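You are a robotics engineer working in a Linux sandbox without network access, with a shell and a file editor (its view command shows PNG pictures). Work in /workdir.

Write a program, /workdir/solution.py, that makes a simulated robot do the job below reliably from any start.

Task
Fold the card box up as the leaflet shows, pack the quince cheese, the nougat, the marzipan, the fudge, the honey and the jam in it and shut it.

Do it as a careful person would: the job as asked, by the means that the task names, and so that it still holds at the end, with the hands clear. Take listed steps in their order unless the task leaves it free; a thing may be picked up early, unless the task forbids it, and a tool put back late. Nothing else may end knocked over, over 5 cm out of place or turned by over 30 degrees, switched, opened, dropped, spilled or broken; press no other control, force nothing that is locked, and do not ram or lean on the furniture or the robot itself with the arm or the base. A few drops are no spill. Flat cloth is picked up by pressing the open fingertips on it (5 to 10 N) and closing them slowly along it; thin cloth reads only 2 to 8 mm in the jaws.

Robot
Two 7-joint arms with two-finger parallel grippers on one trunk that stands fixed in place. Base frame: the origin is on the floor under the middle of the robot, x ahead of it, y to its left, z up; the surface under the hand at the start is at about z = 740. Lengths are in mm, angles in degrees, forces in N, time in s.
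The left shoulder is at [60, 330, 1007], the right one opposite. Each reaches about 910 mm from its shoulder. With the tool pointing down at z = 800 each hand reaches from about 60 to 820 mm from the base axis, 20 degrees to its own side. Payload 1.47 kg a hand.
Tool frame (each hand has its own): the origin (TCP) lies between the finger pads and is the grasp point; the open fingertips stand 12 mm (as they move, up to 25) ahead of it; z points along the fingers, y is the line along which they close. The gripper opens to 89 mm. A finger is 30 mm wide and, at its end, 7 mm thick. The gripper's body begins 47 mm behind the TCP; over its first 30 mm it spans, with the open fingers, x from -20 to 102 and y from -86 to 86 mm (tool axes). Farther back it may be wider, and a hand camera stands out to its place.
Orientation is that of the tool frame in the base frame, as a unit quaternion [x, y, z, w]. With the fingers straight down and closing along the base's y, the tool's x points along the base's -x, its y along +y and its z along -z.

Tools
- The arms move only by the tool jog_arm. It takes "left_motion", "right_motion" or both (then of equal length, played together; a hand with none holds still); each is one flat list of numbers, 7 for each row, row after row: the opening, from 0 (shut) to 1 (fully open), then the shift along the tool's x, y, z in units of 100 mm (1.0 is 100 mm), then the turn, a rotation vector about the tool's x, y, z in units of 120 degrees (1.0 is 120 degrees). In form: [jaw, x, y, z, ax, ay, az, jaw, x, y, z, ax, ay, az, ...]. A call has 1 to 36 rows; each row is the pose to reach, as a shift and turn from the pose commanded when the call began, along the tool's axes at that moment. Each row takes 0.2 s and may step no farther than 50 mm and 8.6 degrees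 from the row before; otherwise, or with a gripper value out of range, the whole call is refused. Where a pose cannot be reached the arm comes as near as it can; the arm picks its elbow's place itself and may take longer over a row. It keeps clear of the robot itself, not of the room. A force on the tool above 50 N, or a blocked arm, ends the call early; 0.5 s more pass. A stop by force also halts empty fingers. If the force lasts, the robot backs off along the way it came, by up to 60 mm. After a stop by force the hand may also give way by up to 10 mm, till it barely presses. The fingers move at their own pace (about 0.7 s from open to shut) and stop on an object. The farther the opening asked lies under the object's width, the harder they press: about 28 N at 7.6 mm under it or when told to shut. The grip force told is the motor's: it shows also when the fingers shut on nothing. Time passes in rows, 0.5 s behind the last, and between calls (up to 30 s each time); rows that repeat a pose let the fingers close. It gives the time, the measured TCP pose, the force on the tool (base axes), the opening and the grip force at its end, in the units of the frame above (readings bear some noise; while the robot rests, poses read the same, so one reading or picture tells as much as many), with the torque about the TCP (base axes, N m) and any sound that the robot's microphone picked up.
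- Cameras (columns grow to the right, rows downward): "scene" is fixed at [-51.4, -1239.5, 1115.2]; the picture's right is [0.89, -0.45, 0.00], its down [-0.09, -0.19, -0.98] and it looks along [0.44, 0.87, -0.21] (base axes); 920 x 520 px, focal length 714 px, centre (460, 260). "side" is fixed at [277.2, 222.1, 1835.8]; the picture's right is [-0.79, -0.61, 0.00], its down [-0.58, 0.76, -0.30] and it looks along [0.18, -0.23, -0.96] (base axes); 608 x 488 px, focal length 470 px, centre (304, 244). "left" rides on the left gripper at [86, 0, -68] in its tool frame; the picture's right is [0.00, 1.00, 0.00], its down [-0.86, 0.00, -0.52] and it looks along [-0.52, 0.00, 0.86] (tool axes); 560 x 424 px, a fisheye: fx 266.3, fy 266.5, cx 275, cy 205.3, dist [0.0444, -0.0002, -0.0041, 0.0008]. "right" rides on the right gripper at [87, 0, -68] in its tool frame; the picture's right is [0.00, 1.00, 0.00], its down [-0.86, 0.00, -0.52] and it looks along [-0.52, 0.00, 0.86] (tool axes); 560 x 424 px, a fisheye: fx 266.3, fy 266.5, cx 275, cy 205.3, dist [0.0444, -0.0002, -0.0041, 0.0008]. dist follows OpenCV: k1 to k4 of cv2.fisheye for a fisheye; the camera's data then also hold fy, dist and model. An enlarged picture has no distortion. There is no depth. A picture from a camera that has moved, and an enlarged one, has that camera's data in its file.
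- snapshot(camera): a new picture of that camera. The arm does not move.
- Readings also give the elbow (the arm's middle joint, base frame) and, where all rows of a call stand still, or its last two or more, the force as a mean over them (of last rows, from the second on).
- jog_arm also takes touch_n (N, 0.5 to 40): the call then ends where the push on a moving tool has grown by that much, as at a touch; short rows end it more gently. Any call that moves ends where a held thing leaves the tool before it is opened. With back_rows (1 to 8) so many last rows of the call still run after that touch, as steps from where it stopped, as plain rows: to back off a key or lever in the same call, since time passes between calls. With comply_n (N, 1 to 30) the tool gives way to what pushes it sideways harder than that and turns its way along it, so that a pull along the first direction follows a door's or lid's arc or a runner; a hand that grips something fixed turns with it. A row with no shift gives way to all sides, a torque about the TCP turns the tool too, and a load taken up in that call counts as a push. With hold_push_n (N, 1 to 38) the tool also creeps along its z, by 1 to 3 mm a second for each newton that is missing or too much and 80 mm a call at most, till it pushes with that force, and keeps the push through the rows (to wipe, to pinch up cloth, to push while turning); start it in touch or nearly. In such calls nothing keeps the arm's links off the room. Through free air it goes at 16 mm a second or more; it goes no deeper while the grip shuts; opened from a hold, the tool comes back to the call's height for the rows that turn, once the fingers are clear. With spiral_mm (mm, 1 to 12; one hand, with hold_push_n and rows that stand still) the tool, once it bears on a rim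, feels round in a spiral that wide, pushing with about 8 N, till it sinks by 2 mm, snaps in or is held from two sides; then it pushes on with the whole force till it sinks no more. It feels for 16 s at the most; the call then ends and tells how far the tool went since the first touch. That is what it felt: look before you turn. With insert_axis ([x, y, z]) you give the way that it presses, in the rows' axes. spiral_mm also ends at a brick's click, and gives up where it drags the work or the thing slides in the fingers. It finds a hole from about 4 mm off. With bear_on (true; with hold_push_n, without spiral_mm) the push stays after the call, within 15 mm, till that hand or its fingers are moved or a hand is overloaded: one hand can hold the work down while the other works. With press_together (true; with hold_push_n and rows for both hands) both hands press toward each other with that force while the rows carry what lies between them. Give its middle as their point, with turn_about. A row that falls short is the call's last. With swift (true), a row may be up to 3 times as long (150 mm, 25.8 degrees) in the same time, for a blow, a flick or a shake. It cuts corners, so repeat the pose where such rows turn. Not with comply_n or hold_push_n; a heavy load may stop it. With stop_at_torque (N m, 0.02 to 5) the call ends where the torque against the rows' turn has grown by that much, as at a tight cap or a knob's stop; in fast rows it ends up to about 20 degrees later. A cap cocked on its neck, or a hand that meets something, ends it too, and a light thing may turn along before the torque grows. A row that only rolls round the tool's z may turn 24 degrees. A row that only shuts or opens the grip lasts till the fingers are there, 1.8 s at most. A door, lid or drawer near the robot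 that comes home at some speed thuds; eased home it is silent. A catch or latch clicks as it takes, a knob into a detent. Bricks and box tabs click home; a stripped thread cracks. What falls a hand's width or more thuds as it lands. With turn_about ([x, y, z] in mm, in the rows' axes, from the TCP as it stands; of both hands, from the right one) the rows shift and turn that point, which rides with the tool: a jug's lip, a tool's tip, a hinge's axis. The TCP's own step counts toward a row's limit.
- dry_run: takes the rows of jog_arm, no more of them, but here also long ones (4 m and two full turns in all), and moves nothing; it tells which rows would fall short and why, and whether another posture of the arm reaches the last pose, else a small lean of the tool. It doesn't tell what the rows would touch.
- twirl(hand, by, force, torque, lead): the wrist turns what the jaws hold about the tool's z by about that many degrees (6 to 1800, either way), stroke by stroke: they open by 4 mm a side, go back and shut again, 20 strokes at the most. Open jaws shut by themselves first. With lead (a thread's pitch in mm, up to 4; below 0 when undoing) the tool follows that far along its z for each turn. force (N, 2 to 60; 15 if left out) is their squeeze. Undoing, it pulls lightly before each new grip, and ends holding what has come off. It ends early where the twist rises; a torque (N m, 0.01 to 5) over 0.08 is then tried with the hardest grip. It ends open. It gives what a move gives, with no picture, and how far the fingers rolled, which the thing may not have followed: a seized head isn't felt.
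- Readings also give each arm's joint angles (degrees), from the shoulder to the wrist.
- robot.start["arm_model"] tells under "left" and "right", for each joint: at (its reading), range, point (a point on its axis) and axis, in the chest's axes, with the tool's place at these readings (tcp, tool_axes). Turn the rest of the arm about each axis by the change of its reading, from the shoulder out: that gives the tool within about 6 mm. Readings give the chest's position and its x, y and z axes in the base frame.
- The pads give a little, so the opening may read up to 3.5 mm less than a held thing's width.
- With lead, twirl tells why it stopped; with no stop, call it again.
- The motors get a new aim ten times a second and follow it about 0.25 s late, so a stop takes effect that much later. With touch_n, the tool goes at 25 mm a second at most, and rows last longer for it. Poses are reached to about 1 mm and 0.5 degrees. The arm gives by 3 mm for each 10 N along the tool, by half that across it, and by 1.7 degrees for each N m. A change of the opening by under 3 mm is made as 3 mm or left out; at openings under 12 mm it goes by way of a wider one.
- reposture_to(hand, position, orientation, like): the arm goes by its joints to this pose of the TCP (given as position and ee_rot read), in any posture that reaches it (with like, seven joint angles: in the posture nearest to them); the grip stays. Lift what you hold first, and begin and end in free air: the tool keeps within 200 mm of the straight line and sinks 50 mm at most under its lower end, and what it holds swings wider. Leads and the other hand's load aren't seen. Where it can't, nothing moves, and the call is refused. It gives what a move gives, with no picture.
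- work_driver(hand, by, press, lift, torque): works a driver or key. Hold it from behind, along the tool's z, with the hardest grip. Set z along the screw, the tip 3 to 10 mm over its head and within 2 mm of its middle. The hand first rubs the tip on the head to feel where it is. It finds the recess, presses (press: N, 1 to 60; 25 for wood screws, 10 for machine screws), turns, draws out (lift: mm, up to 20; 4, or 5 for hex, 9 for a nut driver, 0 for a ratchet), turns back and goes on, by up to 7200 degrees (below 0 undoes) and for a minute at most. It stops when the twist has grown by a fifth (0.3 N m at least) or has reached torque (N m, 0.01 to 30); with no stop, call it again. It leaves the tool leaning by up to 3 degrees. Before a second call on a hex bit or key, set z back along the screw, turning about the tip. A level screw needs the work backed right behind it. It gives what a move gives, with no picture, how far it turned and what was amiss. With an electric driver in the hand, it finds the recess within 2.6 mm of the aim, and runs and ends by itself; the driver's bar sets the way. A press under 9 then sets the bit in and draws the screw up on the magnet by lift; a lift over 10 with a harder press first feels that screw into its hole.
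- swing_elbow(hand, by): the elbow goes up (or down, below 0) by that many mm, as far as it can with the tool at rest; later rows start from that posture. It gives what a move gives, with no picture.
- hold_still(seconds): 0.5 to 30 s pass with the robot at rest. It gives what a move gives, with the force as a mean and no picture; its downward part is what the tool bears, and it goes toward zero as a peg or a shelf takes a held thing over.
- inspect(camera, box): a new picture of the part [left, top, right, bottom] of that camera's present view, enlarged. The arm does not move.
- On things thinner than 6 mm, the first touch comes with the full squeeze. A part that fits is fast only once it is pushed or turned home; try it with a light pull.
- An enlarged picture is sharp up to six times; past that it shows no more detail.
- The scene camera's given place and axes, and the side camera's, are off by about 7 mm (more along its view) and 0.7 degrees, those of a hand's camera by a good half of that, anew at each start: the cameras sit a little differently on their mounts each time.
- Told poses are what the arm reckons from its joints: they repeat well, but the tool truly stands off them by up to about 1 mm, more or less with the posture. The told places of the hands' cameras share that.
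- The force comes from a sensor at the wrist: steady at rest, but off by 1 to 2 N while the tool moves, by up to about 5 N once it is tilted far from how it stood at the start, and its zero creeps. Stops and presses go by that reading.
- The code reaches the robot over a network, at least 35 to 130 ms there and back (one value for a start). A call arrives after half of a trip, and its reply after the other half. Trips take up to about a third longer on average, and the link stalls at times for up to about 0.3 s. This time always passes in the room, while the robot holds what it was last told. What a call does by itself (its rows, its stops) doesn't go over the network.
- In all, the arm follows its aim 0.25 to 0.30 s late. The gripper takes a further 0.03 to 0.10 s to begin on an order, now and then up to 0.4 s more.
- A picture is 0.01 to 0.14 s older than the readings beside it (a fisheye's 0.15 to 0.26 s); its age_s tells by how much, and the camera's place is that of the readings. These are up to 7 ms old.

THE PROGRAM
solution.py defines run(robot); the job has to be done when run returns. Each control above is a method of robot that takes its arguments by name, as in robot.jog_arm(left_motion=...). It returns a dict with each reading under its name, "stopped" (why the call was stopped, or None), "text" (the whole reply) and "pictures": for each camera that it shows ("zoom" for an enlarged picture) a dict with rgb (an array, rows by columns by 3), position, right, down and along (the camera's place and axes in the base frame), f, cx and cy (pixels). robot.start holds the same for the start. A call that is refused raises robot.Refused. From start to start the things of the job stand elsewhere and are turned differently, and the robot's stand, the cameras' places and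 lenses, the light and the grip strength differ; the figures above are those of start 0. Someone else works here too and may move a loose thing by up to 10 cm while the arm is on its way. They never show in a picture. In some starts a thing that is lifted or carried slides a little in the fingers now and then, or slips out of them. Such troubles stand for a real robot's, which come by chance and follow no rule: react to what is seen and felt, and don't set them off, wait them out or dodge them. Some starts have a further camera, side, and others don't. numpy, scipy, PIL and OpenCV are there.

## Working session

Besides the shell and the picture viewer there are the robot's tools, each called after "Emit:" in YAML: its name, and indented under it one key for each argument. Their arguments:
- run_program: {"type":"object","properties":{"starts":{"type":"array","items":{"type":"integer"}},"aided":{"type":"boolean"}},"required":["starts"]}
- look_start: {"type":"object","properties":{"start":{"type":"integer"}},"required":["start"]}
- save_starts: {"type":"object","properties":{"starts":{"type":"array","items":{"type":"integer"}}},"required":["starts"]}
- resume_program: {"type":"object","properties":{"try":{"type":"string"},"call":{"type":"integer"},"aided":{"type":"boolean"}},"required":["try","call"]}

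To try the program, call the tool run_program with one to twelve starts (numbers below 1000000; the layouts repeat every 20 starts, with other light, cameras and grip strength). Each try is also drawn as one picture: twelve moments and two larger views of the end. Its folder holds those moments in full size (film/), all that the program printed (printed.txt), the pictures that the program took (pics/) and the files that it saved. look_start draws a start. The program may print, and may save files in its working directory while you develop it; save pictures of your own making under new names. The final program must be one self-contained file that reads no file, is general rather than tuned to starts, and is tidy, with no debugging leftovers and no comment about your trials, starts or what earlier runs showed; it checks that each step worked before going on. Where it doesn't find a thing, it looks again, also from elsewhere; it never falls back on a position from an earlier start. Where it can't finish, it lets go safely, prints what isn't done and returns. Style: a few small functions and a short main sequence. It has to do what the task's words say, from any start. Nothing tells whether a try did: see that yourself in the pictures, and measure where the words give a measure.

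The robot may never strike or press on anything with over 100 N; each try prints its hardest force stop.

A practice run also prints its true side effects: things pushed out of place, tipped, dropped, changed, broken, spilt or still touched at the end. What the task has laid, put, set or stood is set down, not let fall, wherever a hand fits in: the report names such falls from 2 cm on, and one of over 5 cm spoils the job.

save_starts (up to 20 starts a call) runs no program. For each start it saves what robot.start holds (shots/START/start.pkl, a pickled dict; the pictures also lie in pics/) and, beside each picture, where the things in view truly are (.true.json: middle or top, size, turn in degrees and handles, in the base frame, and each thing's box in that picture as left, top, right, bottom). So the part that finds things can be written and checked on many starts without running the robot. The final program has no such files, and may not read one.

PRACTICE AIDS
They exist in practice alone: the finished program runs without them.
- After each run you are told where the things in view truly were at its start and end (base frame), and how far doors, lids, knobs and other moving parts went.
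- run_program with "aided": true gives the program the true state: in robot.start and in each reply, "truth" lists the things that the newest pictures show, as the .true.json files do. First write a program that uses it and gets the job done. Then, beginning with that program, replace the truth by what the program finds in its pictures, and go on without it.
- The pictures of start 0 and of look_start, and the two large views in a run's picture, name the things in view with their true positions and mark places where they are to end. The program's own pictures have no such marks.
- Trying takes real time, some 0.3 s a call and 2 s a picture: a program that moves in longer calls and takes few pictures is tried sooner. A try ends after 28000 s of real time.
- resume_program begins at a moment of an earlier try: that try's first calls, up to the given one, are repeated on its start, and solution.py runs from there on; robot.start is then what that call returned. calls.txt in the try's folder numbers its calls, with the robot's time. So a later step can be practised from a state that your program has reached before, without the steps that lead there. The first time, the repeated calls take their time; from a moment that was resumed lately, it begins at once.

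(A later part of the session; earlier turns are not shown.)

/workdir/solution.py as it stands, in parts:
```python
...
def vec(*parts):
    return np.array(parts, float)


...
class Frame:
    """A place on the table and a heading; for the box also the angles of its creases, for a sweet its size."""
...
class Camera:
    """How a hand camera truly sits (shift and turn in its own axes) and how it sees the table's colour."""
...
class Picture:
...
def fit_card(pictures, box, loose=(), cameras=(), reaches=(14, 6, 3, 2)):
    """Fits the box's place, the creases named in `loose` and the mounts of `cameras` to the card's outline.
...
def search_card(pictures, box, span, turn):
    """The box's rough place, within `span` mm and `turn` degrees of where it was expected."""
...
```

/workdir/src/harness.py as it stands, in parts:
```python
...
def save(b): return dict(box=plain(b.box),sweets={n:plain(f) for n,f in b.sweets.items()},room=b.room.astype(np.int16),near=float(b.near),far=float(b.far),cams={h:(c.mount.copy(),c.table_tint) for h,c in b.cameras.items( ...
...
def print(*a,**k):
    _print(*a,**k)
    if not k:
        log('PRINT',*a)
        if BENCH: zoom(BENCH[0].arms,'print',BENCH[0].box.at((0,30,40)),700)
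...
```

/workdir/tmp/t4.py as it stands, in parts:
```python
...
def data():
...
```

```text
truly, at the start (base frame, mm): card box middle [370.0, -184.0, 741.0], turned 6.0 degrees; quince cheese middle [352.0, 354.0, 750.0], turned -180.0 degrees; card box inside top [370.0, -183.0, 743.0], turned 6.0 degrees; nougat middle [293.0, 295.0, 749.0], turned -99.0 degrees; marzipan middle [463.0, 258.0, 749.0], turned 67.0 degrees; fudge middle [259.0, -434.0, 750.0], turned 31.0 degrees; honey middle [555.0, -362.0, 751.0], turned 21.0 degrees; jam middle [414.0, -471.0, 751.0], turned -158.0 degrees; card box right lid wing middle [466.0, 60.0, 741.0], turned to 0.0 degrees (shut 90.0, open 0.0); card box lid flap middle [334.0, 151.0, 741.0], turned to 0.0 degrees (shut 90.0, open 0.0); card box lid middle [345.0, 44.0, 741.0], turned to 0.0 degrees (shut 90.0, open 0.0); card box inner wall middle [389.0, -358.0, 741.0], turned to -0.0 degrees (shut 90.0, open 0.0); card box wall top middle [386.0, -330.0, 741.0], turned to -0.0 degrees (shut 90.0, open 0.0); card box right front ear middle [514.0, -287.0, 741.0], turned to -0.0 degrees (shut 90.0, open 0.0); card box front wall middle [383.0, -301.0, 741.0], turned to -0.0 degrees (shut 90.0, open 0.0); card box right back ear middle [489.0, -54.0, 741.0], turned to 0.0 degrees (shut 90.0, open 0.0)
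truly, at the end (base frame, mm): card box middle [273.0, 22.0, 741.0], turned -91.0 degrees; quince cheese middle [315.0, -28.0, 753.0], turned -1.0 degrees; card box inside top [275.0, 22.0, 743.0], turned -91.0 degrees; nougat middle [314.0, 29.0, 752.0], turned 89.0 degrees; marzipan middle [315.0, 78.0, 752.0], turned -91.0 degrees; fudge middle [236.0, 84.0, 753.0], turned 179.0 degrees; honey middle [233.0, 20.0, 754.0], turned 95.0 degrees; jam middle [234.0, -37.0, 754.0], turned -159.0 degrees; card box left lid wing middle [276.0, 125.0, 772.0], turned to 87.8 degrees (shut 90.0, open 0.0); card box left side middle [275.0, 129.0, 767.0], turned to 89.2 degrees (shut 90.0, open 0.0); card box right lid wing middle [273.0, -81.0, 772.0], turned to 87.9 degrees (shut 90.0, open 0.0); card box right side middle [272.0, -85.0, 767.0], turned to 89.5 degrees (shut 90.0, open 0.0); card box left front ear middle [186.0, 101.0, 767.0], turned to 89.6 degrees (shut 90.0, open 0.0); card box left back ear middle [359.0, 99.0, 767.0], turned to 97.2 degrees (shut 90.0, open 0.0); card box lid middle [278.0, 22.0, 792.0], turned to 89.4 degrees (shut 90.0, open 0.0); card box right back ear middle [357.0, -58.0, 767.0], turned to 96.3 degrees (shut 90.0, open 0.0)
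truly, parts that move: card box right lid wing turns from 90 (shut) to 0 (open) degrees: 0 at the start, 0 to 111.7 on the way, 87.9 at the end; card box lid flap turns from 90 (shut) to 0 (open) degrees: 0 at the start, 0 to 164 on the way, 97.1 at the end; card box lid turns from 90 (shut) to 0 (open) degrees: 0 at the start, -1 to 89.4 on the way, 89.4 at the end; card box inner wall turns from 90 (shut) to 0 (open) degrees: -0 at the start, -0 to 108.4 on the way, 88.6 at the end; card box wall top turns from 90 (shut) to 0 (open) degrees: -0 at the start, -0 to 116.4 on the way, 90.6 at the end; card box right front ear turns from 90 (shut) to 0 (open) degrees: -0 at the start, -22 to 145.7 on the way, 89.6 at the end; card box front wall turns from 90 (shut) to 0 (open) degrees: -0 at the start, -0 to 90.3 on the way, 89.4 at the end; card box right back ear turns from 90 (shut) to 0 (open) degrees: 0 at the start, -22 to 162.4 on the way, 96.3 at the end
The box is folded, packed and shut.

start 139: the program ran to its end; ended at 1176 s after 594 calls; force stops 0; side effects: none; picture: runs/089_start139/film.png
truly, at the start (base frame, mm): card box middle [609.0, -163.0, 741.0], turned 35.0 degrees; quince cheese middle [497.0, 241.0, 750.0], turned -143.0 degrees; card box inside top [608.0, -161.0, 743.0], turned 35.0 degrees; nougat middle [557.0, 365.0, 749.0], turned 151.0 degrees; marzipan middle [719.0, 207.0, 749.0], turned -9.0 degrees; fudge middle [425.0, -330.0, 750.0], turned -88.0 degrees; honey middle [744.0, -416.0, 751.0], turned -162.0 degrees; jam middle [553.0, -427.0, 751.0], turned 103.0 degrees; card box lid flap middle [415.0, 112.0, 741.0], turned to 0.0 degrees (shut 90.0, open 0.0); card box left side middle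 [502.0, -239.0, 741.0], turned to 0.0 degrees (shut 90.0, open 0.0); card box left back ear middle [434.0, -144.0, 741.0], turned to 0.0 degrees (shut 90.0, open 0.0); card box lid middle [477.0, 24.0, 741.0], turned to -0.0 degrees (shut 90.0, open 0.0); card box left lid wing middle [376.0, -43.0, 741.0], turned to 0.0 degrees (shut 90.0, open 0.0); card box left front ear middle [570.0, -335.0, 741.0], turned to -0.0 degrees (shut 90.0, open 0.0); card box right lid wing middle [575.0, 98.0, 741.0], turned to 0.0 degrees (shut 90.0, open 0.0); card box back wall middle [542.0, -67.0, 741.0], turned to -0.0 degrees (shut 90.0, open 0.0)
truly, at the end (base frame, mm): card box middle [435.0, 27.0, 741.0], turned -91.0 degrees; quince cheese middle [478.0, -23.0, 753.0], turned 179.0 degrees; card box inside top [436.0, 27.0, 743.0], turned -91.0 degrees; nougat middle [473.0, 33.0, 752.0], turned 89.0 degrees; marzipan middle [473.0, 84.0, 752.0], turned -91.0 degrees; honey middle [395.0, 25.0, 754.0], turned -103.0 degrees; jam middle [395.0, -33.0, 754.0], turned 84.0 degrees; card box left lid wing middle [437.0, 130.0, 773.0], turned to 87.8 degrees (shut 90.0, open 0.0); card box left side middle [436.0, 134.0, 767.0], turned to 89.2 degrees (shut 90.0, open 0.0); card box left front ear middle [347.0, 106.0, 767.0], turned to 89.6 degrees (shut 90.0, open 0.0); card box right lid wing middle [434.0, -76.0, 773.0], turned to 88.0 degrees (shut 90.0, open 0.0); card box left back ear middle [520.0, 105.0, 767.0], turned to 97.2 degrees (shut 90.0, open 0.0); card box right side middle [433.0, -79.0, 767.0], turned to 89.9 degrees (shut 90.0, open 0.0); card box lid middle [439.0, 27.0, 793.0], turned to 89.3 degrees (shut 90.0, open 0.0); card box wall top middle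 [346.0, 28.0, 793.0], turned to 86.9 degrees (shut 90.0, open 0.0); card box right back ear middle [519.0, -52.0, 767.0], turned to 95.4 degrees (shut 90.0, open 0.0)
truly, parts that move: card box lid flap turns from 90 (shut) to 0 (open) degrees: 0 at the start, 0 to 167.6 on the way, 97.6 at the end; card box left side turns from 90 (shut) to 0 (open) degrees: 0 at the start, 0 to 144.1 on the way, 89.2 at the end; card box left back ear turns from 90 (shut) to 0 (open) degrees: 0 at the start, -21.9 to 164.7 on the way, 97.2 at the end; card box lid turns from 90 (shut) to 0 (open) degrees: -0 at the start, -0.9 to 89.3 on the way, 89.3 at the end; card box left lid wing turns from 90 (shut) to 0 (open) degrees: 0 at the start, 0 to 107.7 on the way, 87.8 at the end; card box left front ear turns from 90 (shut) to 0 (open) degrees: -0 at the start, -21.9 to 148.6 on the way, 89.6 at the end; card box right lid wing turns from 90 (shut) to 0 (open) degrees: 0 at the start, 0 to 113.2 on the way, 88 at the end; card box back wall turns from 90 (shut) to 0 (open) degrees: -0 at the start, -0.1 to 38.2 on the way, 38.2 at the end
Interrupted: the jam was not gripped squarely
The box is folded, packed and shut.

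start 5018: the program ran to its end; ended at 1184 s after 608 calls; force stops 2, the hardest at 50 N; side effects: none; picture: runs/089_start5018/film.png
truly, at the start (base frame, mm): card box middle [370.0, -184.0, 741.0], turned 6.0 degrees; quince cheese middle [352.0, 354.0, 750.0], turned -180.0 degrees; card box inside top [370.0, -183.0, 743.0], turned 6.0 degrees; nougat middle [293.0, 295.0, 749.0], turned -99.0 degrees; marzipan middle [463.0, 258.0, 749.0], turned 67.0 degrees; fudge middle [259.0, -434.0, 750.0], turned 31.0 degrees; honey middle [555.0, -362.0, 751.0], turned 21.0 degrees; jam middle [414.0, -471.0, 751.0], turned -158.0 degrees; card box lid middle [345.0, 44.0, 741.0], turned to 0.0 degrees (shut 90.0, open 0.0); card box inner wall middle [389.0, -358.0, 741.0], turned to -0.0 degrees (shut 90.0, open 0.0); card box right lid wing middle [466.0, 60.0, 741.0], turned to 0.0 degrees (shut 90.0, open 0.0); card box wall top middle [386.0, -330.0, 741.0], turned to -0.0 degrees (shut 90.0, open 0.0); card box right front ear middle [514.0, -287.0, 741.0], turned to -0.0 degrees (shut 90.0, open 0.0); card box lid flap middle [334.0, 151.0, 741.0], turned to 0.0 degrees (shut 90.0, open 0.0); card box front wall middle [383.0, -301.0, 741.0], turned to -0.0 degrees (shut 90.0, open 0.0); card box back wall middle [357.0, -68.0, 741.0], turned to -0.0 degrees (shut 90.0, open 0.0)
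truly, at the end (base frame, mm): card box middle [273.0, 21.0, 741.0], turned -91.0 degrees; quince cheese middle [314.0, -31.0, 753.0], turned -2.0 degrees; nougat middle [315.0, 25.0, 752.0], turned 88.0 degrees; marzipan middle [314.0, 75.0, 752.0], turned -92.0 degrees; fudge middle [237.0, 83.0, 753.0], turned 178.0 degrees; honey middle [235.0, 18.0, 754.0], turned 95.0 degrees; jam middle [234.0, -39.0, 754.0], turned -160.0 degrees; card box left lid wing middle [276.0, 123.0, 772.0], turned to 87.8 degrees (shut 90.0, open 0.0); card box left side middle [275.0, 127.0, 767.0], turned to 89.2 degrees (shut 90.0, open 0.0); card box right lid wing middle [271.0, -82.0, 772.0], turned to 87.8 degrees (shut 90.0, open 0.0); card box right side middle [270.0, -86.0, 767.0], turned to 89.2 degrees (shut 90.0, open 0.0); card box left front ear middle [186.0, 100.0, 767.0], turned to 89.6 degrees (shut 90.0, open 0.0); card box left back ear middle [359.0, 97.0, 767.0], turned to 97.3 degrees (shut 90.0, open 0.0); card box lid middle [277.0, 20.0, 792.0], turned to 89.5 degrees (shut 90.0, open 0.0); card box right back ear middle [356.0, -60.0, 767.0], turned to 95.7 degrees (shut 90.0, open 0.0); card box right front ear middle [182.0, -55.0, 767.0], turned to 89.6 degrees (shut 90.0, open 0.0)
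truly, parts that move: card box lid turns from 90 (shut) to 0 (open) degrees: 0 at the start, -1.1 to 89.5 on the way, 89.5 at the end; card box inner wall turns from 90 (shut) to 0 (open) degrees: -0 at the start, -0 to 108.6 on the way, 90.5 at the end; card box right lid wing turns from 90 (shut) to 0 (open) degrees: 0 at the start, 0 to 114.2 on the way, 87.8 at the end; card box wall top turns from 90 (shut) to 0 (open) degrees: -0 at the start, -0 to 114.8 on the way, 88.7 at the end; card box right front ear turns from 90 (shut) to 0 (open) degrees: -0 at the start, -23.7 to 145.5 on the way, 89.6 at the end; card box lid flap turns from 90 (shut) to 0 (open) degrees: 0 at the start, 0 to 164.3 on the way, 96.9 at the end; card box front wall turns from 90 (shut) to 0 (open) degrees: -0 at the start, -0 to 90.1 on the way, 89.4 at the end; card box back wall turns from 90 (shut) to 0 (open) degrees: -0 at the start, -0.1 to 80.1 on the way, 80.1 at the end
Interrupted: stopped in row 5 (left hand): the force on the tool passed its limit at 50 N (the readings are from after the stop); the commanded pose is now the measured one
Interrupted: stopped in row 2 (left hand): the force on the tool passed its limit at 50 N (the readings are from after the stop); the commanded pose is now the measured one
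The box is folded, packed and shut.

start 7005: the program ran to its end; ended at 1156 s after 588 calls; force stops 0; side effects: none; picture: runs/089_start7005/film.png
truly, at the start (base frame, mm): card box middle [450.0, 12.0, 741.0], turned 14.0 degrees; quince cheese middle [478.0, 502.0, 750.0], turned -139.0 degrees; card box inside top [450.0, 14.0, 743.0], turned 14.0 degrees; nougat middle [647.0, 376.0, 749.0], turned -75.0 degrees; marzipan middle [287.0, 434.0, 749.0], turned 157.0 degrees; fudge middle [286.0, -250.0, 750.0], turned 86.0 degrees; honey middle [523.0, -245.0, 751.0], turned 121.0 degrees; jam middle [352.0, -273.0, 751.0], turned -8.0 degrees; card box front wall middle [478.0, -102.0, 741.0], turned to -0.0 degrees (shut 90.0, open 0.0); card box wall top middle [485.0, -130.0, 741.0], turned to -0.0 degrees (shut 90.0, open 0.0); card box inner wall middle [492.0, -158.0, 741.0], turned to -0.0 degrees (shut 90.0, open 0.0); card box left front ear middle [350.0, -134.0, 741.0], turned to -0.0 degrees (shut 90.0, open 0.0); card box left side middle [322.0, -19.0, 741.0], turned to 0.0 degrees (shut 90.0, open 0.0); card box right front ear middle [606.0, -71.0, 741.0], turned to -0.0 degrees (shut 90.0, open 0.0); card box right side middle [579.0, 43.0, 741.0], turned to 0.0 degrees (shut 90.0, open 0.0); card box lid middle [396.0, 235.0, 741.0], turned to 0.0 degrees (shut 90.0, open 0.0)
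truly, at the end (base frame, mm): card box middle [396.0, 23.0, 741.0], turned -91.0 degrees; quince cheese middle [440.0, -28.0, 753.0], turned -1.0 degrees; card box inside top [398.0, 23.0, 743.0], turned -91.0 degrees; nougat middle [434.0, 29.0, 752.0], turned 89.0 degrees; marzipan middle [433.0, 80.0, 752.0], turned 89.0 degrees; fudge middle [359.0, 86.0, 753.0], turned 179.0 degrees; honey middle [356.0, 22.0, 754.0], turned 148.0 degrees; jam middle [357.0, -35.0, 754.0], turned -83.0 degrees; card box left lid wing middle [400.0, 126.0, 772.0], turned to 87.8 degrees (shut 90.0, open 0.0); card box left side middle [399.0, 130.0, 767.0], turned to 89.2 degrees (shut 90.0, open 0.0); card box right lid wing middle [395.0, -80.0, 772.0], turned to 87.9 degrees (shut 90.0, open 0.0); card box right side middle [394.0, -84.0, 767.0], turned to 89.5 degrees (shut 90.0, open 0.0); card box left front ear middle [310.0, 103.0, 767.0], turned to 89.6 degrees (shut 90.0, open 0.0); card box left back ear middle [483.0, 99.0, 767.0], turned to 96.8 degrees (shut 90.0, open 0.0); card box lid middle [401.0, 23.0, 792.0], turned to 89.4 degrees (shut 90.0, open 0.0); card box right back ear middle [479.0, -57.0, 767.0], turned to 97.6 degrees (shut 90.0, open 0.0)
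truly, parts that move: card box front wall turns from 90 (shut) to 0 (open) degrees: -0 at the start, -0 to 90.2 on the way, 89.4 at the end; card box wall top turns from 90 (shut) to 0 (open) degrees: -0 at the start, -0 to 117 on the way, 88.5 at the end; card box inner wall turns from 90 (shut) to 0 (open) degrees: -0 at the start, -0 to 108.7 on the way, 90.7 at the end; card box left front ear turns from 90 (shut) to 0 (open) degrees: -0 at the start, -25.7 to 146.1 on the way, 89.6 at the end; card box left side turns from 90 (shut) to 0 (open) degrees: 0 at the start, 0 to 145.6 on the way, 89.2 at the end; card box right front ear turns from 90 (shut) to 0 (open) degrees: -0 at the start, -23.7 to 147.9 on the way, 89.6 at the end; card box right side turns from 90 (shut) to 0 (open) degrees: 0 at the start, 0 to 144.8 on the way, 89.5 at the end; card box lid turns from 90 (shut) to 0 (open) degrees: 0 at the start, -1 to 89.4 on the way, 89.4 at the end
Interrupted: the honey was not gripped squarely
The box is folded, packed and shut.

start 9004: the program ran to its end; ended at 1162 s after 590 calls; force stops 0; side effects: none; picture: runs/089_start9004/film.png
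truly, at the start (base frame, mm): card box middle [466.0, -213.0, 741.0], turned 21.0 degrees; quince cheese middle [538.0, 416.0, 750.0], turned 67.0 degrees; card box inside top [465.0, -211.0, 743.0], turned 21.0 degrees; nougat middle [376.0, 282.0, 749.0], turned -29.0 degrees; marzipan middle [634.0, 63.0, 749.0], turned -160.0 degrees; fudge middle [372.0, -470.0, 750.0], turned 27.0 degrees; honey middle [481.0, -515.0, 751.0], turned 162.0 degrees; jam middle [586.0, -492.0, 751.0], turned -115.0 degrees; card box right lid wing middle [496.0, 48.0, 741.0], turned to 0.0 degrees (shut 90.0, open 0.0); card box right back ear middle [547.0, -57.0, 741.0], turned to 0.0 degrees (shut 90.0, open 0.0); card box left front ear middle [385.0, -370.0, 741.0], turned to -0.0 degrees (shut 90.0, open 0.0); card box front wall middle [508.0, -323.0, 741.0], turned to -0.0 degrees (shut 90.0, open 0.0); card box wall top middle [518.0, -349.0, 741.0], turned to -0.0 degrees (shut 90.0, open 0.0); card box lid middle [383.0, 1.0, 741.0], turned to -0.0 degrees (shut 90.0, open 0.0); card box inner wall middle [528.0, -376.0, 741.0], turned to -0.0 degrees (shut 90.0, open 0.0); card box back wall middle [424.0, -104.0, 741.0], turned to -0.0 degrees (shut 90.0, open 0.0)
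truly, at the end (base frame, mm): card box middle [398.0, 20.0, 741.0], turned -91.0 degrees; quince cheese middle [443.0, -32.0, 753.0], turned -1.0 degrees; card box inside top [400.0, 20.0, 743.0], turned -91.0 degrees; nougat middle [439.0, 25.0, 752.0], turned -91.0 degrees; marzipan middle [438.0, 75.0, 752.0], turned 88.0 degrees; fudge middle [360.0, 82.0, 753.0], turned 178.0 degrees; honey middle [358.0, 17.0, 754.0], turned -110.0 degrees; jam middle [359.0, -40.0, 754.0], turned -116.0 degrees; card box left lid wing middle [402.0, 122.0, 773.0], turned to 87.9 degrees (shut 90.0, open 0.0); card box left side middle [401.0, 126.0, 767.0], turned to 89.5 degrees (shut 90.0, open 0.0); card box right lid wing middle [397.0, -83.0, 773.0], turned to 87.9 degrees (shut 90.0, open 0.0); card box right side middle [396.0, -87.0, 767.0], turned to 89.7 degrees (shut 90.0, open 0.0); card box left front ear middle [312.0, 99.0, 767.0], turned to 89.6 degrees (shut 90.0, open 0.0); card box left back ear middle [485.0, 96.0, 767.0], turned to 97.3 degrees (shut 90.0, open 0.0); card box lid middle [403.0, 20.0, 793.0], turned to 89.3 degrees (shut 90.0, open 0.0); card box right back ear middle [482.0, -60.0, 767.0], turned to 95.1 degrees (shut 90.0, open 0.0)
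truly, parts that move: card box right lid wing turns from 90 (shut) to 0 (open) degrees: 0 at the start, 0 to 117.6 on the way, 87.9 at the end; card box right back ear turns from 90 (shut) to 0 (open) degrees: 0 at the start, -23.8 to 160 on the way, 95.1 at the end; card box left front ear turns from 90 (shut) to 0 (open) degrees: -0 at the start, -24.6 to 145.3 on the way, 89.6 at the end; card box front wall turns from 90 (shut) to 0 (open) degrees: -0 at the start, -0 to 90.2 on the way, 89.4 at the end; card box wall top turns from 90 (shut) to 0 (open) degrees: -0 at the start, -0 to 113.5 on the way, 88.7 at the end; card box lid turns from 90 (shut) to 0 (open) degrees: -0 at the start, -0.9 to 89.3 on the way, 89.3 at the end; card box inner wall turns from 90 (shut) to 0 (open) degrees: -0 at the start, -0 to 108.2 on the way, 90.5 at the end; card box back wall turns from 90 (shut) to 0 (open) degrees: -0 at the start, -0.2 to 38.4 on the way, 38.4 at the end
Interrupted: the nougat was not gripped squarely
The box is folded, packed and shut.

start 20011: the program ran to its end; ended at 1065 s after 529 calls; force stops 0; side effects: none; picture: runs/089_start20011/film.png
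truly, at the start (base frame, mm): card box middle [422.0, 18.0, 741.0], turned -1.0 degrees; quince cheese middle [314.0, 449.0, 750.0], turned 50.0 degrees; card box inside top [422.0, 19.0, 743.0], turned -1.0 degrees; nougat middle [455.0, 439.0, 749.0], turned 58.0 degrees; marzipan middle [617.0, 451.0, 749.0], turned -80.0 degrees; fudge middle [296.0, -303.0, 750.0], turned 82.0 degrees; honey middle [452.0, -295.0, 751.0], turned 9.0 degrees; jam middle [675.0, -236.0, 751.0], turned -145.0 degrees; card box wall top middle [420.0, -129.0, 741.0], turned to -0.0 degrees (shut 90.0, open 0.0); card box front wall middle [420.0, -100.0, 741.0], turned to -0.0 degrees (shut 90.0, open 0.0); card box inner wall middle [419.0, -157.0, 741.0], turned to -0.0 degrees (shut 90.0, open 0.0); card box lid middle [426.0, 247.0, 741.0], turned to 0.0 degrees (shut 90.0, open 0.0); card box right front ear middle [552.0, -102.0, 741.0], turned to -0.0 degrees (shut 90.0, open 0.0); card box back wall middle [424.0, 135.0, 741.0], turned to -0.0 degrees (shut 90.0, open 0.0); card box left lid wing middle [304.0, 252.0, 741.0], turned to 0.0 degrees (shut 90.0, open 0.0); card box left front ear middle [288.0, -98.0, 741.0], turned to -0.0 degrees (shut 90.0, open 0.0)
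truly, at the end (base frame, mm): card box middle [369.0, 22.0, 741.0], turned -91.0 degrees; quince cheese middle [413.0, -29.0, 753.0], turned -1.0 degrees; card box inside top [370.0, 22.0, 743.0], turned -91.0 degrees; nougat middle [408.0, 29.0, 752.0], turned -90.0 degrees; marzipan middle [409.0, 79.0, 752.0], turned 89.0 degrees; fudge middle [330.0, 84.0, 753.0], turned 179.0 degrees; honey middle [330.0, 19.0, 754.0], turned 68.0 degrees; jam middle [330.0, -36.0, 754.0], turned 154.0 degrees; card box left lid wing middle [371.0, 125.0, 772.0], turned to 87.8 degrees (shut 90.0, open 0.0); card box left side middle [370.0, 129.0, 767.0], turned to 89.2 degrees (shut 90.0, open 0.0); card box right lid wing middle [369.0, -80.0, 772.0], turned to 87.9 degrees (shut 90.0, open 0.0); card box right side middle [368.0, -84.0, 767.0], turned to 89.8 degrees (shut 90.0, open 0.0); card box left front ear middle [281.0, 101.0, 767.0], turned to 89.6 degrees (shut 90.0, open 0.0); card box left back ear middle [455.0, 100.0, 767.0], turned to 96.5 degrees (shut 90.0, open 0.0); card box lid middle [373.0, 22.0, 792.0], turned to 89.4 degrees (shut 90.0, open 0.0); card box right front ear middle [280.0, -54.0, 767.0], turned to 89.6 degrees (shut 90.0, open 0.0)
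truly, parts that move: card box wall top turns from 90 (shut) to 0 (open) degrees: -0 at the start, -0 to 116.1 on the way, 88.8 at the end; card box front wall turns from 90 (shut) to 0 (open) degrees: -0 at the start, -0 to 90.4 on the way, 89.4 at the end; card box inner wall turns from 90 (shut) to 0 (open) degrees: -0 at the start, -0 to 108.6 on the way, 90.4 at the end; card box lid turns from 90 (shut) to 0 (open) degrees: 0 at the start, -0.9 to 89.4 on the way, 89.4 at the end; card box right front ear turns from 90 (shut) to 0 (open) degrees: -0 at the start, -27.9 to 147.6 on the way, 89.6 at the end; card box back wall turns from 90 (shut) to 0 (open) degrees: -0 at the start, -0.2 to 80.4 on the way, 80.4 at the end; card box left lid wing turns from 90 (shut) to 0 (open) degrees: 0 at the start, 0 to 111.6 on the way, 87.8 at the end; card box left front ear turns from 90 (shut) to 0 (open) degrees: -0 at the start, -26.9 to 145.7 on the way, 89.6 at the end
Interrupted: stopped in row 3 (left hand): the held thing left the tool; the commanded pose is now the measured one
The box is folded, packed and shut.
```

View /workdir/runs/089_start132/film.png

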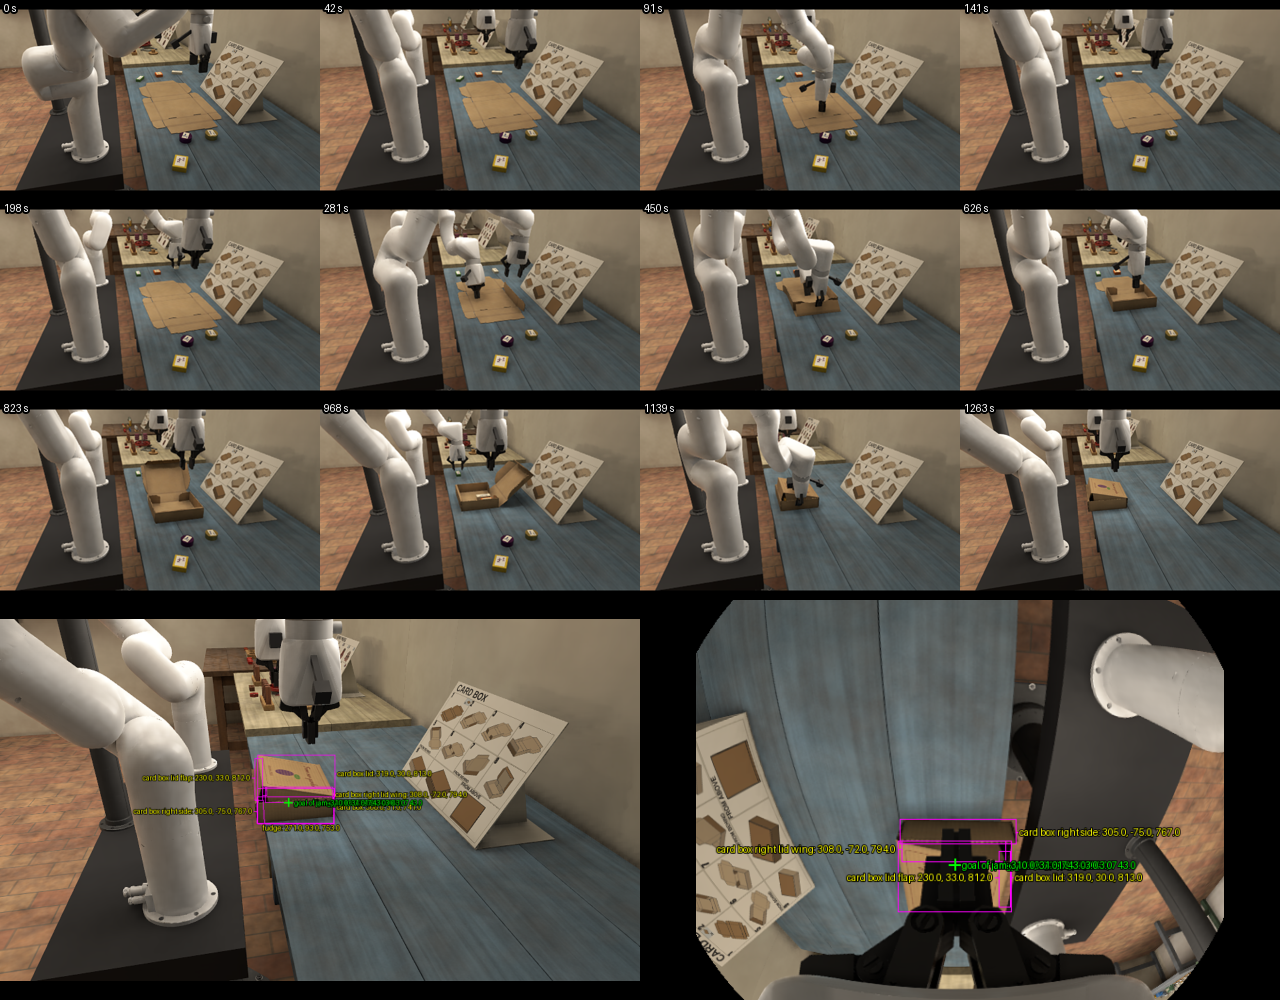

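```bash
cd /workdir; ls runs/089_start132 runs/089_start132/film; ls runs/089_start132/pics | grep png | tail -42 | tr '\n' ' '; echo; tail -125 runs/089_start132/calls.txt | awk '{printf "%s %s %s| ", $1,$2,substr($4,1,4)}'
```

```text
runs/089_start132:
calls.txt
film
film.png
pics
printed.txt
solution.py

runs/089_start132/film:
00_0s.png
01_42s.png
02_91s.png
03_141s.png
04_198s.png
05_281s.png
06_450s.png
07_626s.png
08_823s.png
09_968s.png
10_1139s.png
11_1263s.png
414_right.png 438_left.png 440_right.png 463_left.png 465_right.png 474_left.png 476_right.png 482_left.png 495_left.png 497_right.png 501_left.png 512_left.png 514_right.png 518_left.png 521_left.png 533_left.png 535_right.png 539_left.png 552_left.png 554_right.png 558_right.png 571_left.png 573_right.png 577_right.png 589_left.png 591_right.png 595_right.png 608_left.png 610_right.png 613_left.png 617_left.png 619_right.png 637_left.png 639_right.png 645_left.png 647_right.png 663_left.png 666_right.png 674_left.png 676_right.png 689_left.png 691_right.png 
517 1025.9 hold| 518 1026.0 snap| 519 1027.1 hold| 520 1027.2 snap| 521 1032.6 repo| 522 1033.8 jog_| 523 1034.9 hold| 524 1035.0 snap| 525 1037.5 jog_| 526 1039.4 jog_| 527 1040.8 jog_| 528 1041.9 jog_| 529 1046.9 jog_| 530 1049.3 jog_| 531 1051.3 jog_| 532 1052.4 jog_| 533 1057.7 repo| 534 1058.9 jog_| 535 1060.0 hold| 536 1060.0 snap| 537 1061.1 hold| 538 1061.2 snap| 539 1066.5 repo| 540 1067.8 jog_| 541 1068.8 hold| 542 1068.9 snap| 543 1071.7 jog_| 544 1073.6 jog_| 545 1075.1 jog_| 546 1076.2 jog_| 547 1081.1 jog_| 548 1083.4 jog_| 549 1085.4 jog_| 550 1086.6 jog_| 551 1090.3 repo| 552 1091.5 jog_| 553 1092.6 hold| 554 1092.7 snap| 555 1093.7 hold| 556 1093.8 snap| 557 1099.7 repo| 558 1100.8 hold| 559 1100.9 snap| 560 1102.8 jog_| 561 1108.4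 repo| 562 1109.6 hold| 563 1109.6 snap| 564 1110.7 hold| 565 1110.8 snap| 566 1113.6 repo| 567 1115.3 repo| 568 1117.8 jog_| 569 1119.8 jog_| 570 1123.6 jog_| 571 1127.3 jog_| 572 1129.0 jog_| 573 1131.6 jog_| 574 1132.4 jog_| 575 1134.8 jog_| 576 1137.8 repo| 577 1139.2 jog_| 578 1141.8 jog_| 579 1144.7 repo| 580 1146.1 jog_| 581 1147.2 hold| 582 1147.3 snap| 583 1148.4 hold| 584 1148.5 snap| 585 1154.5 repo| 586 1159.1 jog_| 587 1160.1 jog_| 588 1164.8 repo| 589 1165.9 hold| 590 1166.0 snap| 591 1167.1 hold| 592 1167.2 snap| 593 1169.9 repo| 594 1171.6 repo| 595 1173.8 jog_| 596 1175.1 jog_| 597 1176.9 jog_| 598 1180.1 jog_| 599 1182.1 jog_| 600 1183.5 jog_| 601 1185.9 jog_| 602 1188.8 repo| 603 1190.2 jog_| 604 1192.8 jog_| 605 1195.6 repo| 606 1197.0 jog_| 607 1198.1 hold| 608 1198.2 snap| 609 1199.3 hold| 610 1199.3 snap| 611 1205.3 repo| 612 1209.7 jog_| 613 1210.8 jog_| 614 1211.7 repo| 615 1212.8 jog_| 616 1217.4 repo| 617 1218.5 hold| 618 1218.6 snap| 619 1219.7 hold| 620 1219.7 snap| 621 1222.4 repo| 622 1224.1 repo| 623 1226.3 jog_| 624 1227.5 jog_| 625 1229.0 jog_| 626 1231.2 jog_| 627 1234.2 repo| 628 1235.8 jog_| 629 1238.1 jog_| 630 1240.8 repo| 631 1242.3 jog_| 632 1243.3 hold| 633 1243.4 snap| 634 1244.5 hold| 635 1244.5 snap| 636 1250.5 repo| 637 1255.0 jog_| 638 1256.1 jog_| 639 1256.9 repo| 640 1258.1 jog_| 641 1262.8 repo| 
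```

```bash
cd /workdir && ls runs/089_start132/pics | grep png | tr '\n' ' ' | cut -c1-1500; echo; cat runs/089_start132/pics/613_left.json | head -c 700; python3 - <<'EOF'
from PIL import Image, ImageDraw
d='runs/089_start132/'
names=['pics/613_left.png','pics/617_left.png','pics/619_right.png','pics/637_left.png','pics/639_right.png']
M=Image.new('RGB',(560*3,424*2))
for i,n in enumerate(names):
    M.paste(Image.open(d+n).convert('RGB'),(560*(i%3),424*(i//3))); ImageDraw.Draw(M).text((560*(i%3)+4,424*(i//3)+4),n,fill=(255,255,0))
f=Image.open(d+'film/09_968s.png').convert('RGB'); print(f.size)
w,h=f.size
M.paste(f.crop((int(w*.38),int(h*.2),int(w*.72),int(h*.2+w*.34*424/560))).resize((560,424),Image.LANCZOS),(1120,424))
M.save('tmp/m.png')
EOF
```

```text
000_left.png 000_right.png 000_scene.png 000_side.png 012_left.png 015_left.png 019_left.png 022_left.png 026_left.png 029_left.png 036_right.png 039_right.png 043_right.png 046_right.png 050_right.png 053_right.png 066_right.png 084_left.png 098_left.png 110_left.png 123_left.png 137_left.png 139_right.png 153_left.png 155_right.png 181_left.png 183_right.png 209_left.png 211_right.png 231_left.png 233_right.png 252_left.png 254_right.png 280_left.png 282_right.png 313_left.png 315_right.png 334_left.png 336_right.png 354_left.png 356_right.png 366_left.png 368_right.png 389_left.png 391_right.png 412_left.png 414_right.png 438_left.png 440_right.png 463_left.png 465_right.png 474_left.png 476_right.png 482_left.png 495_left.png 497_right.png 501_left.png 512_left.png 514_right.png 518_left.png 521_left.png 533_left.png 535_right.png 539_left.png 552_left.png 554_right.png 558_right.png 571_left.png 573_right.png 577_right.png 589_left.png 591_right.png 595_right.png 608_left.png 610_right.png 613_left.png 617_left.png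 619_right.png 637_left.png 639_right.png 645_left.png 647_right.png 663_left.png 666_right.png 674_left.png 676_right.png 689_left.png 691_right.png 

{"position": [338.4, 23.7, 1002.7], "right": [-0.0086, 1.0, 0.0042], "down": [0.855, 0.0052, 0.5185], "along": [0.5185, 0.008, -0.8551], "f": 266.3, "cx": 275.0, "cy": 205.3, "fy": 266.5, "dist": [0.0444, -0.0002, -0.0041, 0.0008], "model": "fisheye", "age_s": 0.216}(640, 400)
```

View /workdir/tmp/m.png

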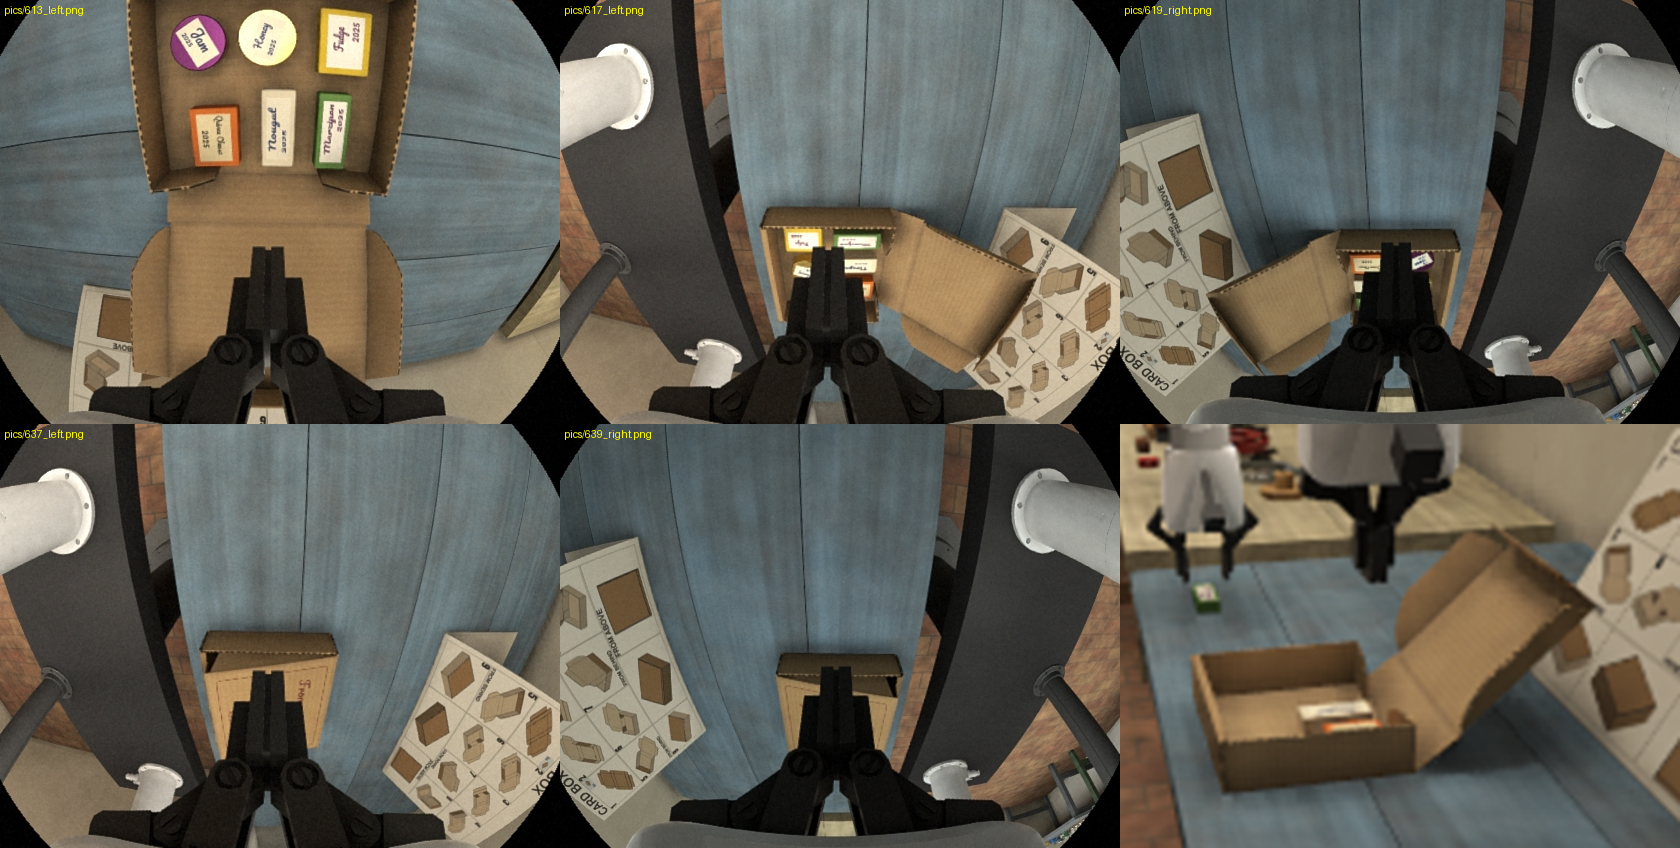

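```bash
cd /workdir && cat > dev/flapang.py <<'EOF'
import sys, json, glob, os
sys.path.insert(0,'/workdir')
import importlib.util
spec=importlib.util.spec_from_file_location('sol','/workdir/runs/089_start132/solution.py'); S=importlib.util.module_from_spec(spec); sys.modules['sol']=S; spec.loader.exec_module(S)
import numpy as np, cv2
from dataclasses import replace
def load(p,cams):
    d=json.load(open(p[:-4]+'.json')); d={k:(np.array(v) if isinstance(v,list) else v) for k,v in d.items()}; d['rgb']=cv2.imread(p)[:,:,::-1]
    return S.Picture(d,cams['left' if 'left' in p else 'right'])
run=sys.argv[1]; P=sorted(p for p in glob.glob(f'/workdir/runs/{run}/pics/*.png') if not os.path.basename(p).startswith('000'))
cams={h:S.Camera() for h in S.SIDE}
pics=[load(p,cams) for p in P[:12]]
box=S.Frame(S.vec(470,-20,740)); rough=S.search_card(pics[1::6],box,260,64); box,share=S.fit_card(pics,rough,cameras=list(cams.values()))
num=lambda p:int(os.path.basename(p)[:3])
pairs=[(a,b) for a,b in zip(P,P[1:]) if 'left' in a and 'right' in b and num(b)-num(a)<=3 and num(a)>340]
folds={**{k:90 for k in [('side',1),('side',-1),('ear',1,-1),('ear',-1,-1),'front','rim','inner']},('ear',1,1):93,('ear',-1,1):93,('wing',1):63,('wing',-1):63}
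out=[]
for a,b in pairs:
    pp=[load(a,cams),load(b,cams)]; x=pp[0].data['position'][0]
    best=None
    for y,yaw,back in ((-110,0,0),(-110,0,37),(20,-90,37)):
        g=S.Frame(S.vec(x,y,740),yaw,{**folds,'flap':97,'back':back,'lid':6*(back>0)})
        g=S.search_card(pp,g,120,8); g,sh=S.fit_card(pp,g,loose=['flap']+['back','lid']*(back>0))
        if best is None or sh>best[0]: best=(sh,g)
    sh,g=best
    if sh>0.6: out.append(f"{num(a)}:{g.folds['flap']:.0f}" + (f"(b{g.folds['back']:.0f},l{g.folds['lid']:.0f})" if g.folds['back'] else ''))
print(run,' '.join(out))
EOF
nproc; for s in 132 133 134 135 138 5018; do OMP_NUM_THREADS=1 timeout 500 python3 dev/flapang.py 089_start$s & done; wait
```

```text
2
089_start133 366:97 389:97(b1,l-1) 415:128 439:99(b43,l3) 450:92(b37,l6) 471:94(b35,l9) 490:94(b35,l9) 509:94(b35,l9) 528:94(b34,l9) 546:95(b35,l9) 565:94(b35,l8) 574:95(b36,l8)
089_start134 364:97 387:97 414:130 437:100(b41,l4) 449:95(b37,l7) 470:94(b37,l8) 489:94(b37,l8) 507:95(b37,l8) 526:94(b37,l8) 545:94(b37,l7) 563:94(b37,l8) 573:94(b37,l8) 592:97(b91,l12)
089_start138 344:43 379:97 402:97 428:114 452:99(b40,l6) 463:87(b35,l8) 484:96(b36,l8) 503:96(b36,l8) 522:97(b37,l7) 540:96(b36,l7) 559:97(b36,l7) 578:96(b36,l8) 596:95(b36,l8) 606:97(b36,l7)
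089_start135 360:129 395:97 418:97 444:144 467:101(b41,l4) 479:95(b35,l8) 498:96(b35,l8) 512:96(b35,l8) 534:96(b35,l8) 552:96(b36,l7) 571:96(b36,l7) 588:96(b35,l8) 609:96(b36,l7) 628:96(b35,l8) 637:96(b35,l8)
089_start5018 357:51 377:97 412:97 434:97 461:125 485:100(b41,l5) 497:82(b32,l12) 517:97(b35,l9) 536:96(b35,l9) 555:95(b34,l10) 573:96(b35,l10) 592:93(b32,l12) 611:96(b34,l10) 629:90(b30,l15) 639:90(b30,l15)
089_start132 354:9 389:97 412:97 438:100 463:99(b41,l4) 474:141(b36,l9) 495:95(b36,l8) 512:95(b37,l8) 533:95(b36,l8) 552:95(b36,l8) 571:95(b37,l8) 589:95(b36,l8) 608:95(b36,l8) 617:95(b37,l8)
```

```bash
cd /workdir && for r in runs/080* runs/081*; do echo "$(basename $r) $(grep -oE 'flap=[-0-9/]+' $r/log.txt | tr '\n' ' ' | sed 's/flap=//g' | cut -c1-150) || $(grep shut_lid $r/log.txt | grep -oE '(bw|lid|flap)=[-0-9]+' | tr '\n' ' ' | cut -c1-130)"; done
```

```text
080_start80 74 106 33 40 166 99 146/99 97 94 98  || lid=10 lid=67 lid=64 lid=89 
080_start81 74 104 34 40 164 98 131/98 94 97  || lid=9 lid=67 lid=89 
080_start84 74 105 35 40 164 98 127/98 95 97  || bw=81 lid=9 lid=67 lid=64 lid=89 
080_start85 74 102 35 39 164 98 123/98 95 97  || lid=9 lid=67 lid=64 lid=89 
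080_start86 75 103 34 40 163 97 125/97 94 97  || lid=10 lid=68 lid=88 
080_start89 74 102 34 39 163 97 120/97 94 97  || bw=77 lid=15 lid=66 lid=89 
080_start91 73 100 32 38 163 97 107/97 94 97  || lid=16 lid=66 lid=88 
080_start92 74 49 33 37 163 97 127/97 94 97  || bw=79 lid=9 lid=68 lid=89 
080_start95 72 101 33 39 162 97 107/97 95 97  || lid=10 lid=67 lid=89 
080_start96 74 101 35 41 162 96 102/96  || lid=10 lid=68 lid=89 
080_start98 72 49 31 37 165 98 106/98 94 97  || bw=82 lid=10 lid=68 lid=89 
080_start99 75 102 35 39 164 98 86/98 96 120 98 165 99 105/99 97 95 97  || bw=80 lid=9 lid=67 lid=88 
081_start102 74 99 32 38 162 96 132/96  || bw=80 lid=9 lid=66 lid=63 lid=89 
081_start103 72 49 33 37 165 98 111/98 94 98  || lid=18 lid=64 lid=89 
081_start105 76 103 34 39 163 97 135/97 95 97  || bw=80 lid=9 lid=65 lid=64 lid=89 
081_start107 73 102 36 39 165 98 104/98 94 98  || lid=9 lid=67 lid=89 
081_start108 73 102 33 40 162 96 125/96 95 96  || lid=9 lid=67 lid=65 lid=88 
081_start110 74 121 76 51 165 98 135/98 95 97  || bw=79 lid=9 lid=66 lid=89 
081_start113 75 102 34 39 163 97 122/97 94 97  || lid=10 lid=66 lid=89 
081_start115 75 102 34 39 162 97 139/97 95 97  || bw=80 lid=9 lid=67 lid=63 lid=89 
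081_start116 73 102 33 39 163 97 140/97 95 97  || bw=80 lid=9 lid=68 lid=88 
081_start117 74 101 34 39 163 97 136/97 94 97  || lid=14 lid=67 lid=89 
081_start118  || 
081_start119 73 104 33 40 164 97 138/97 94 97  || bw=80 lid=10 lid=67 lid=89 
```

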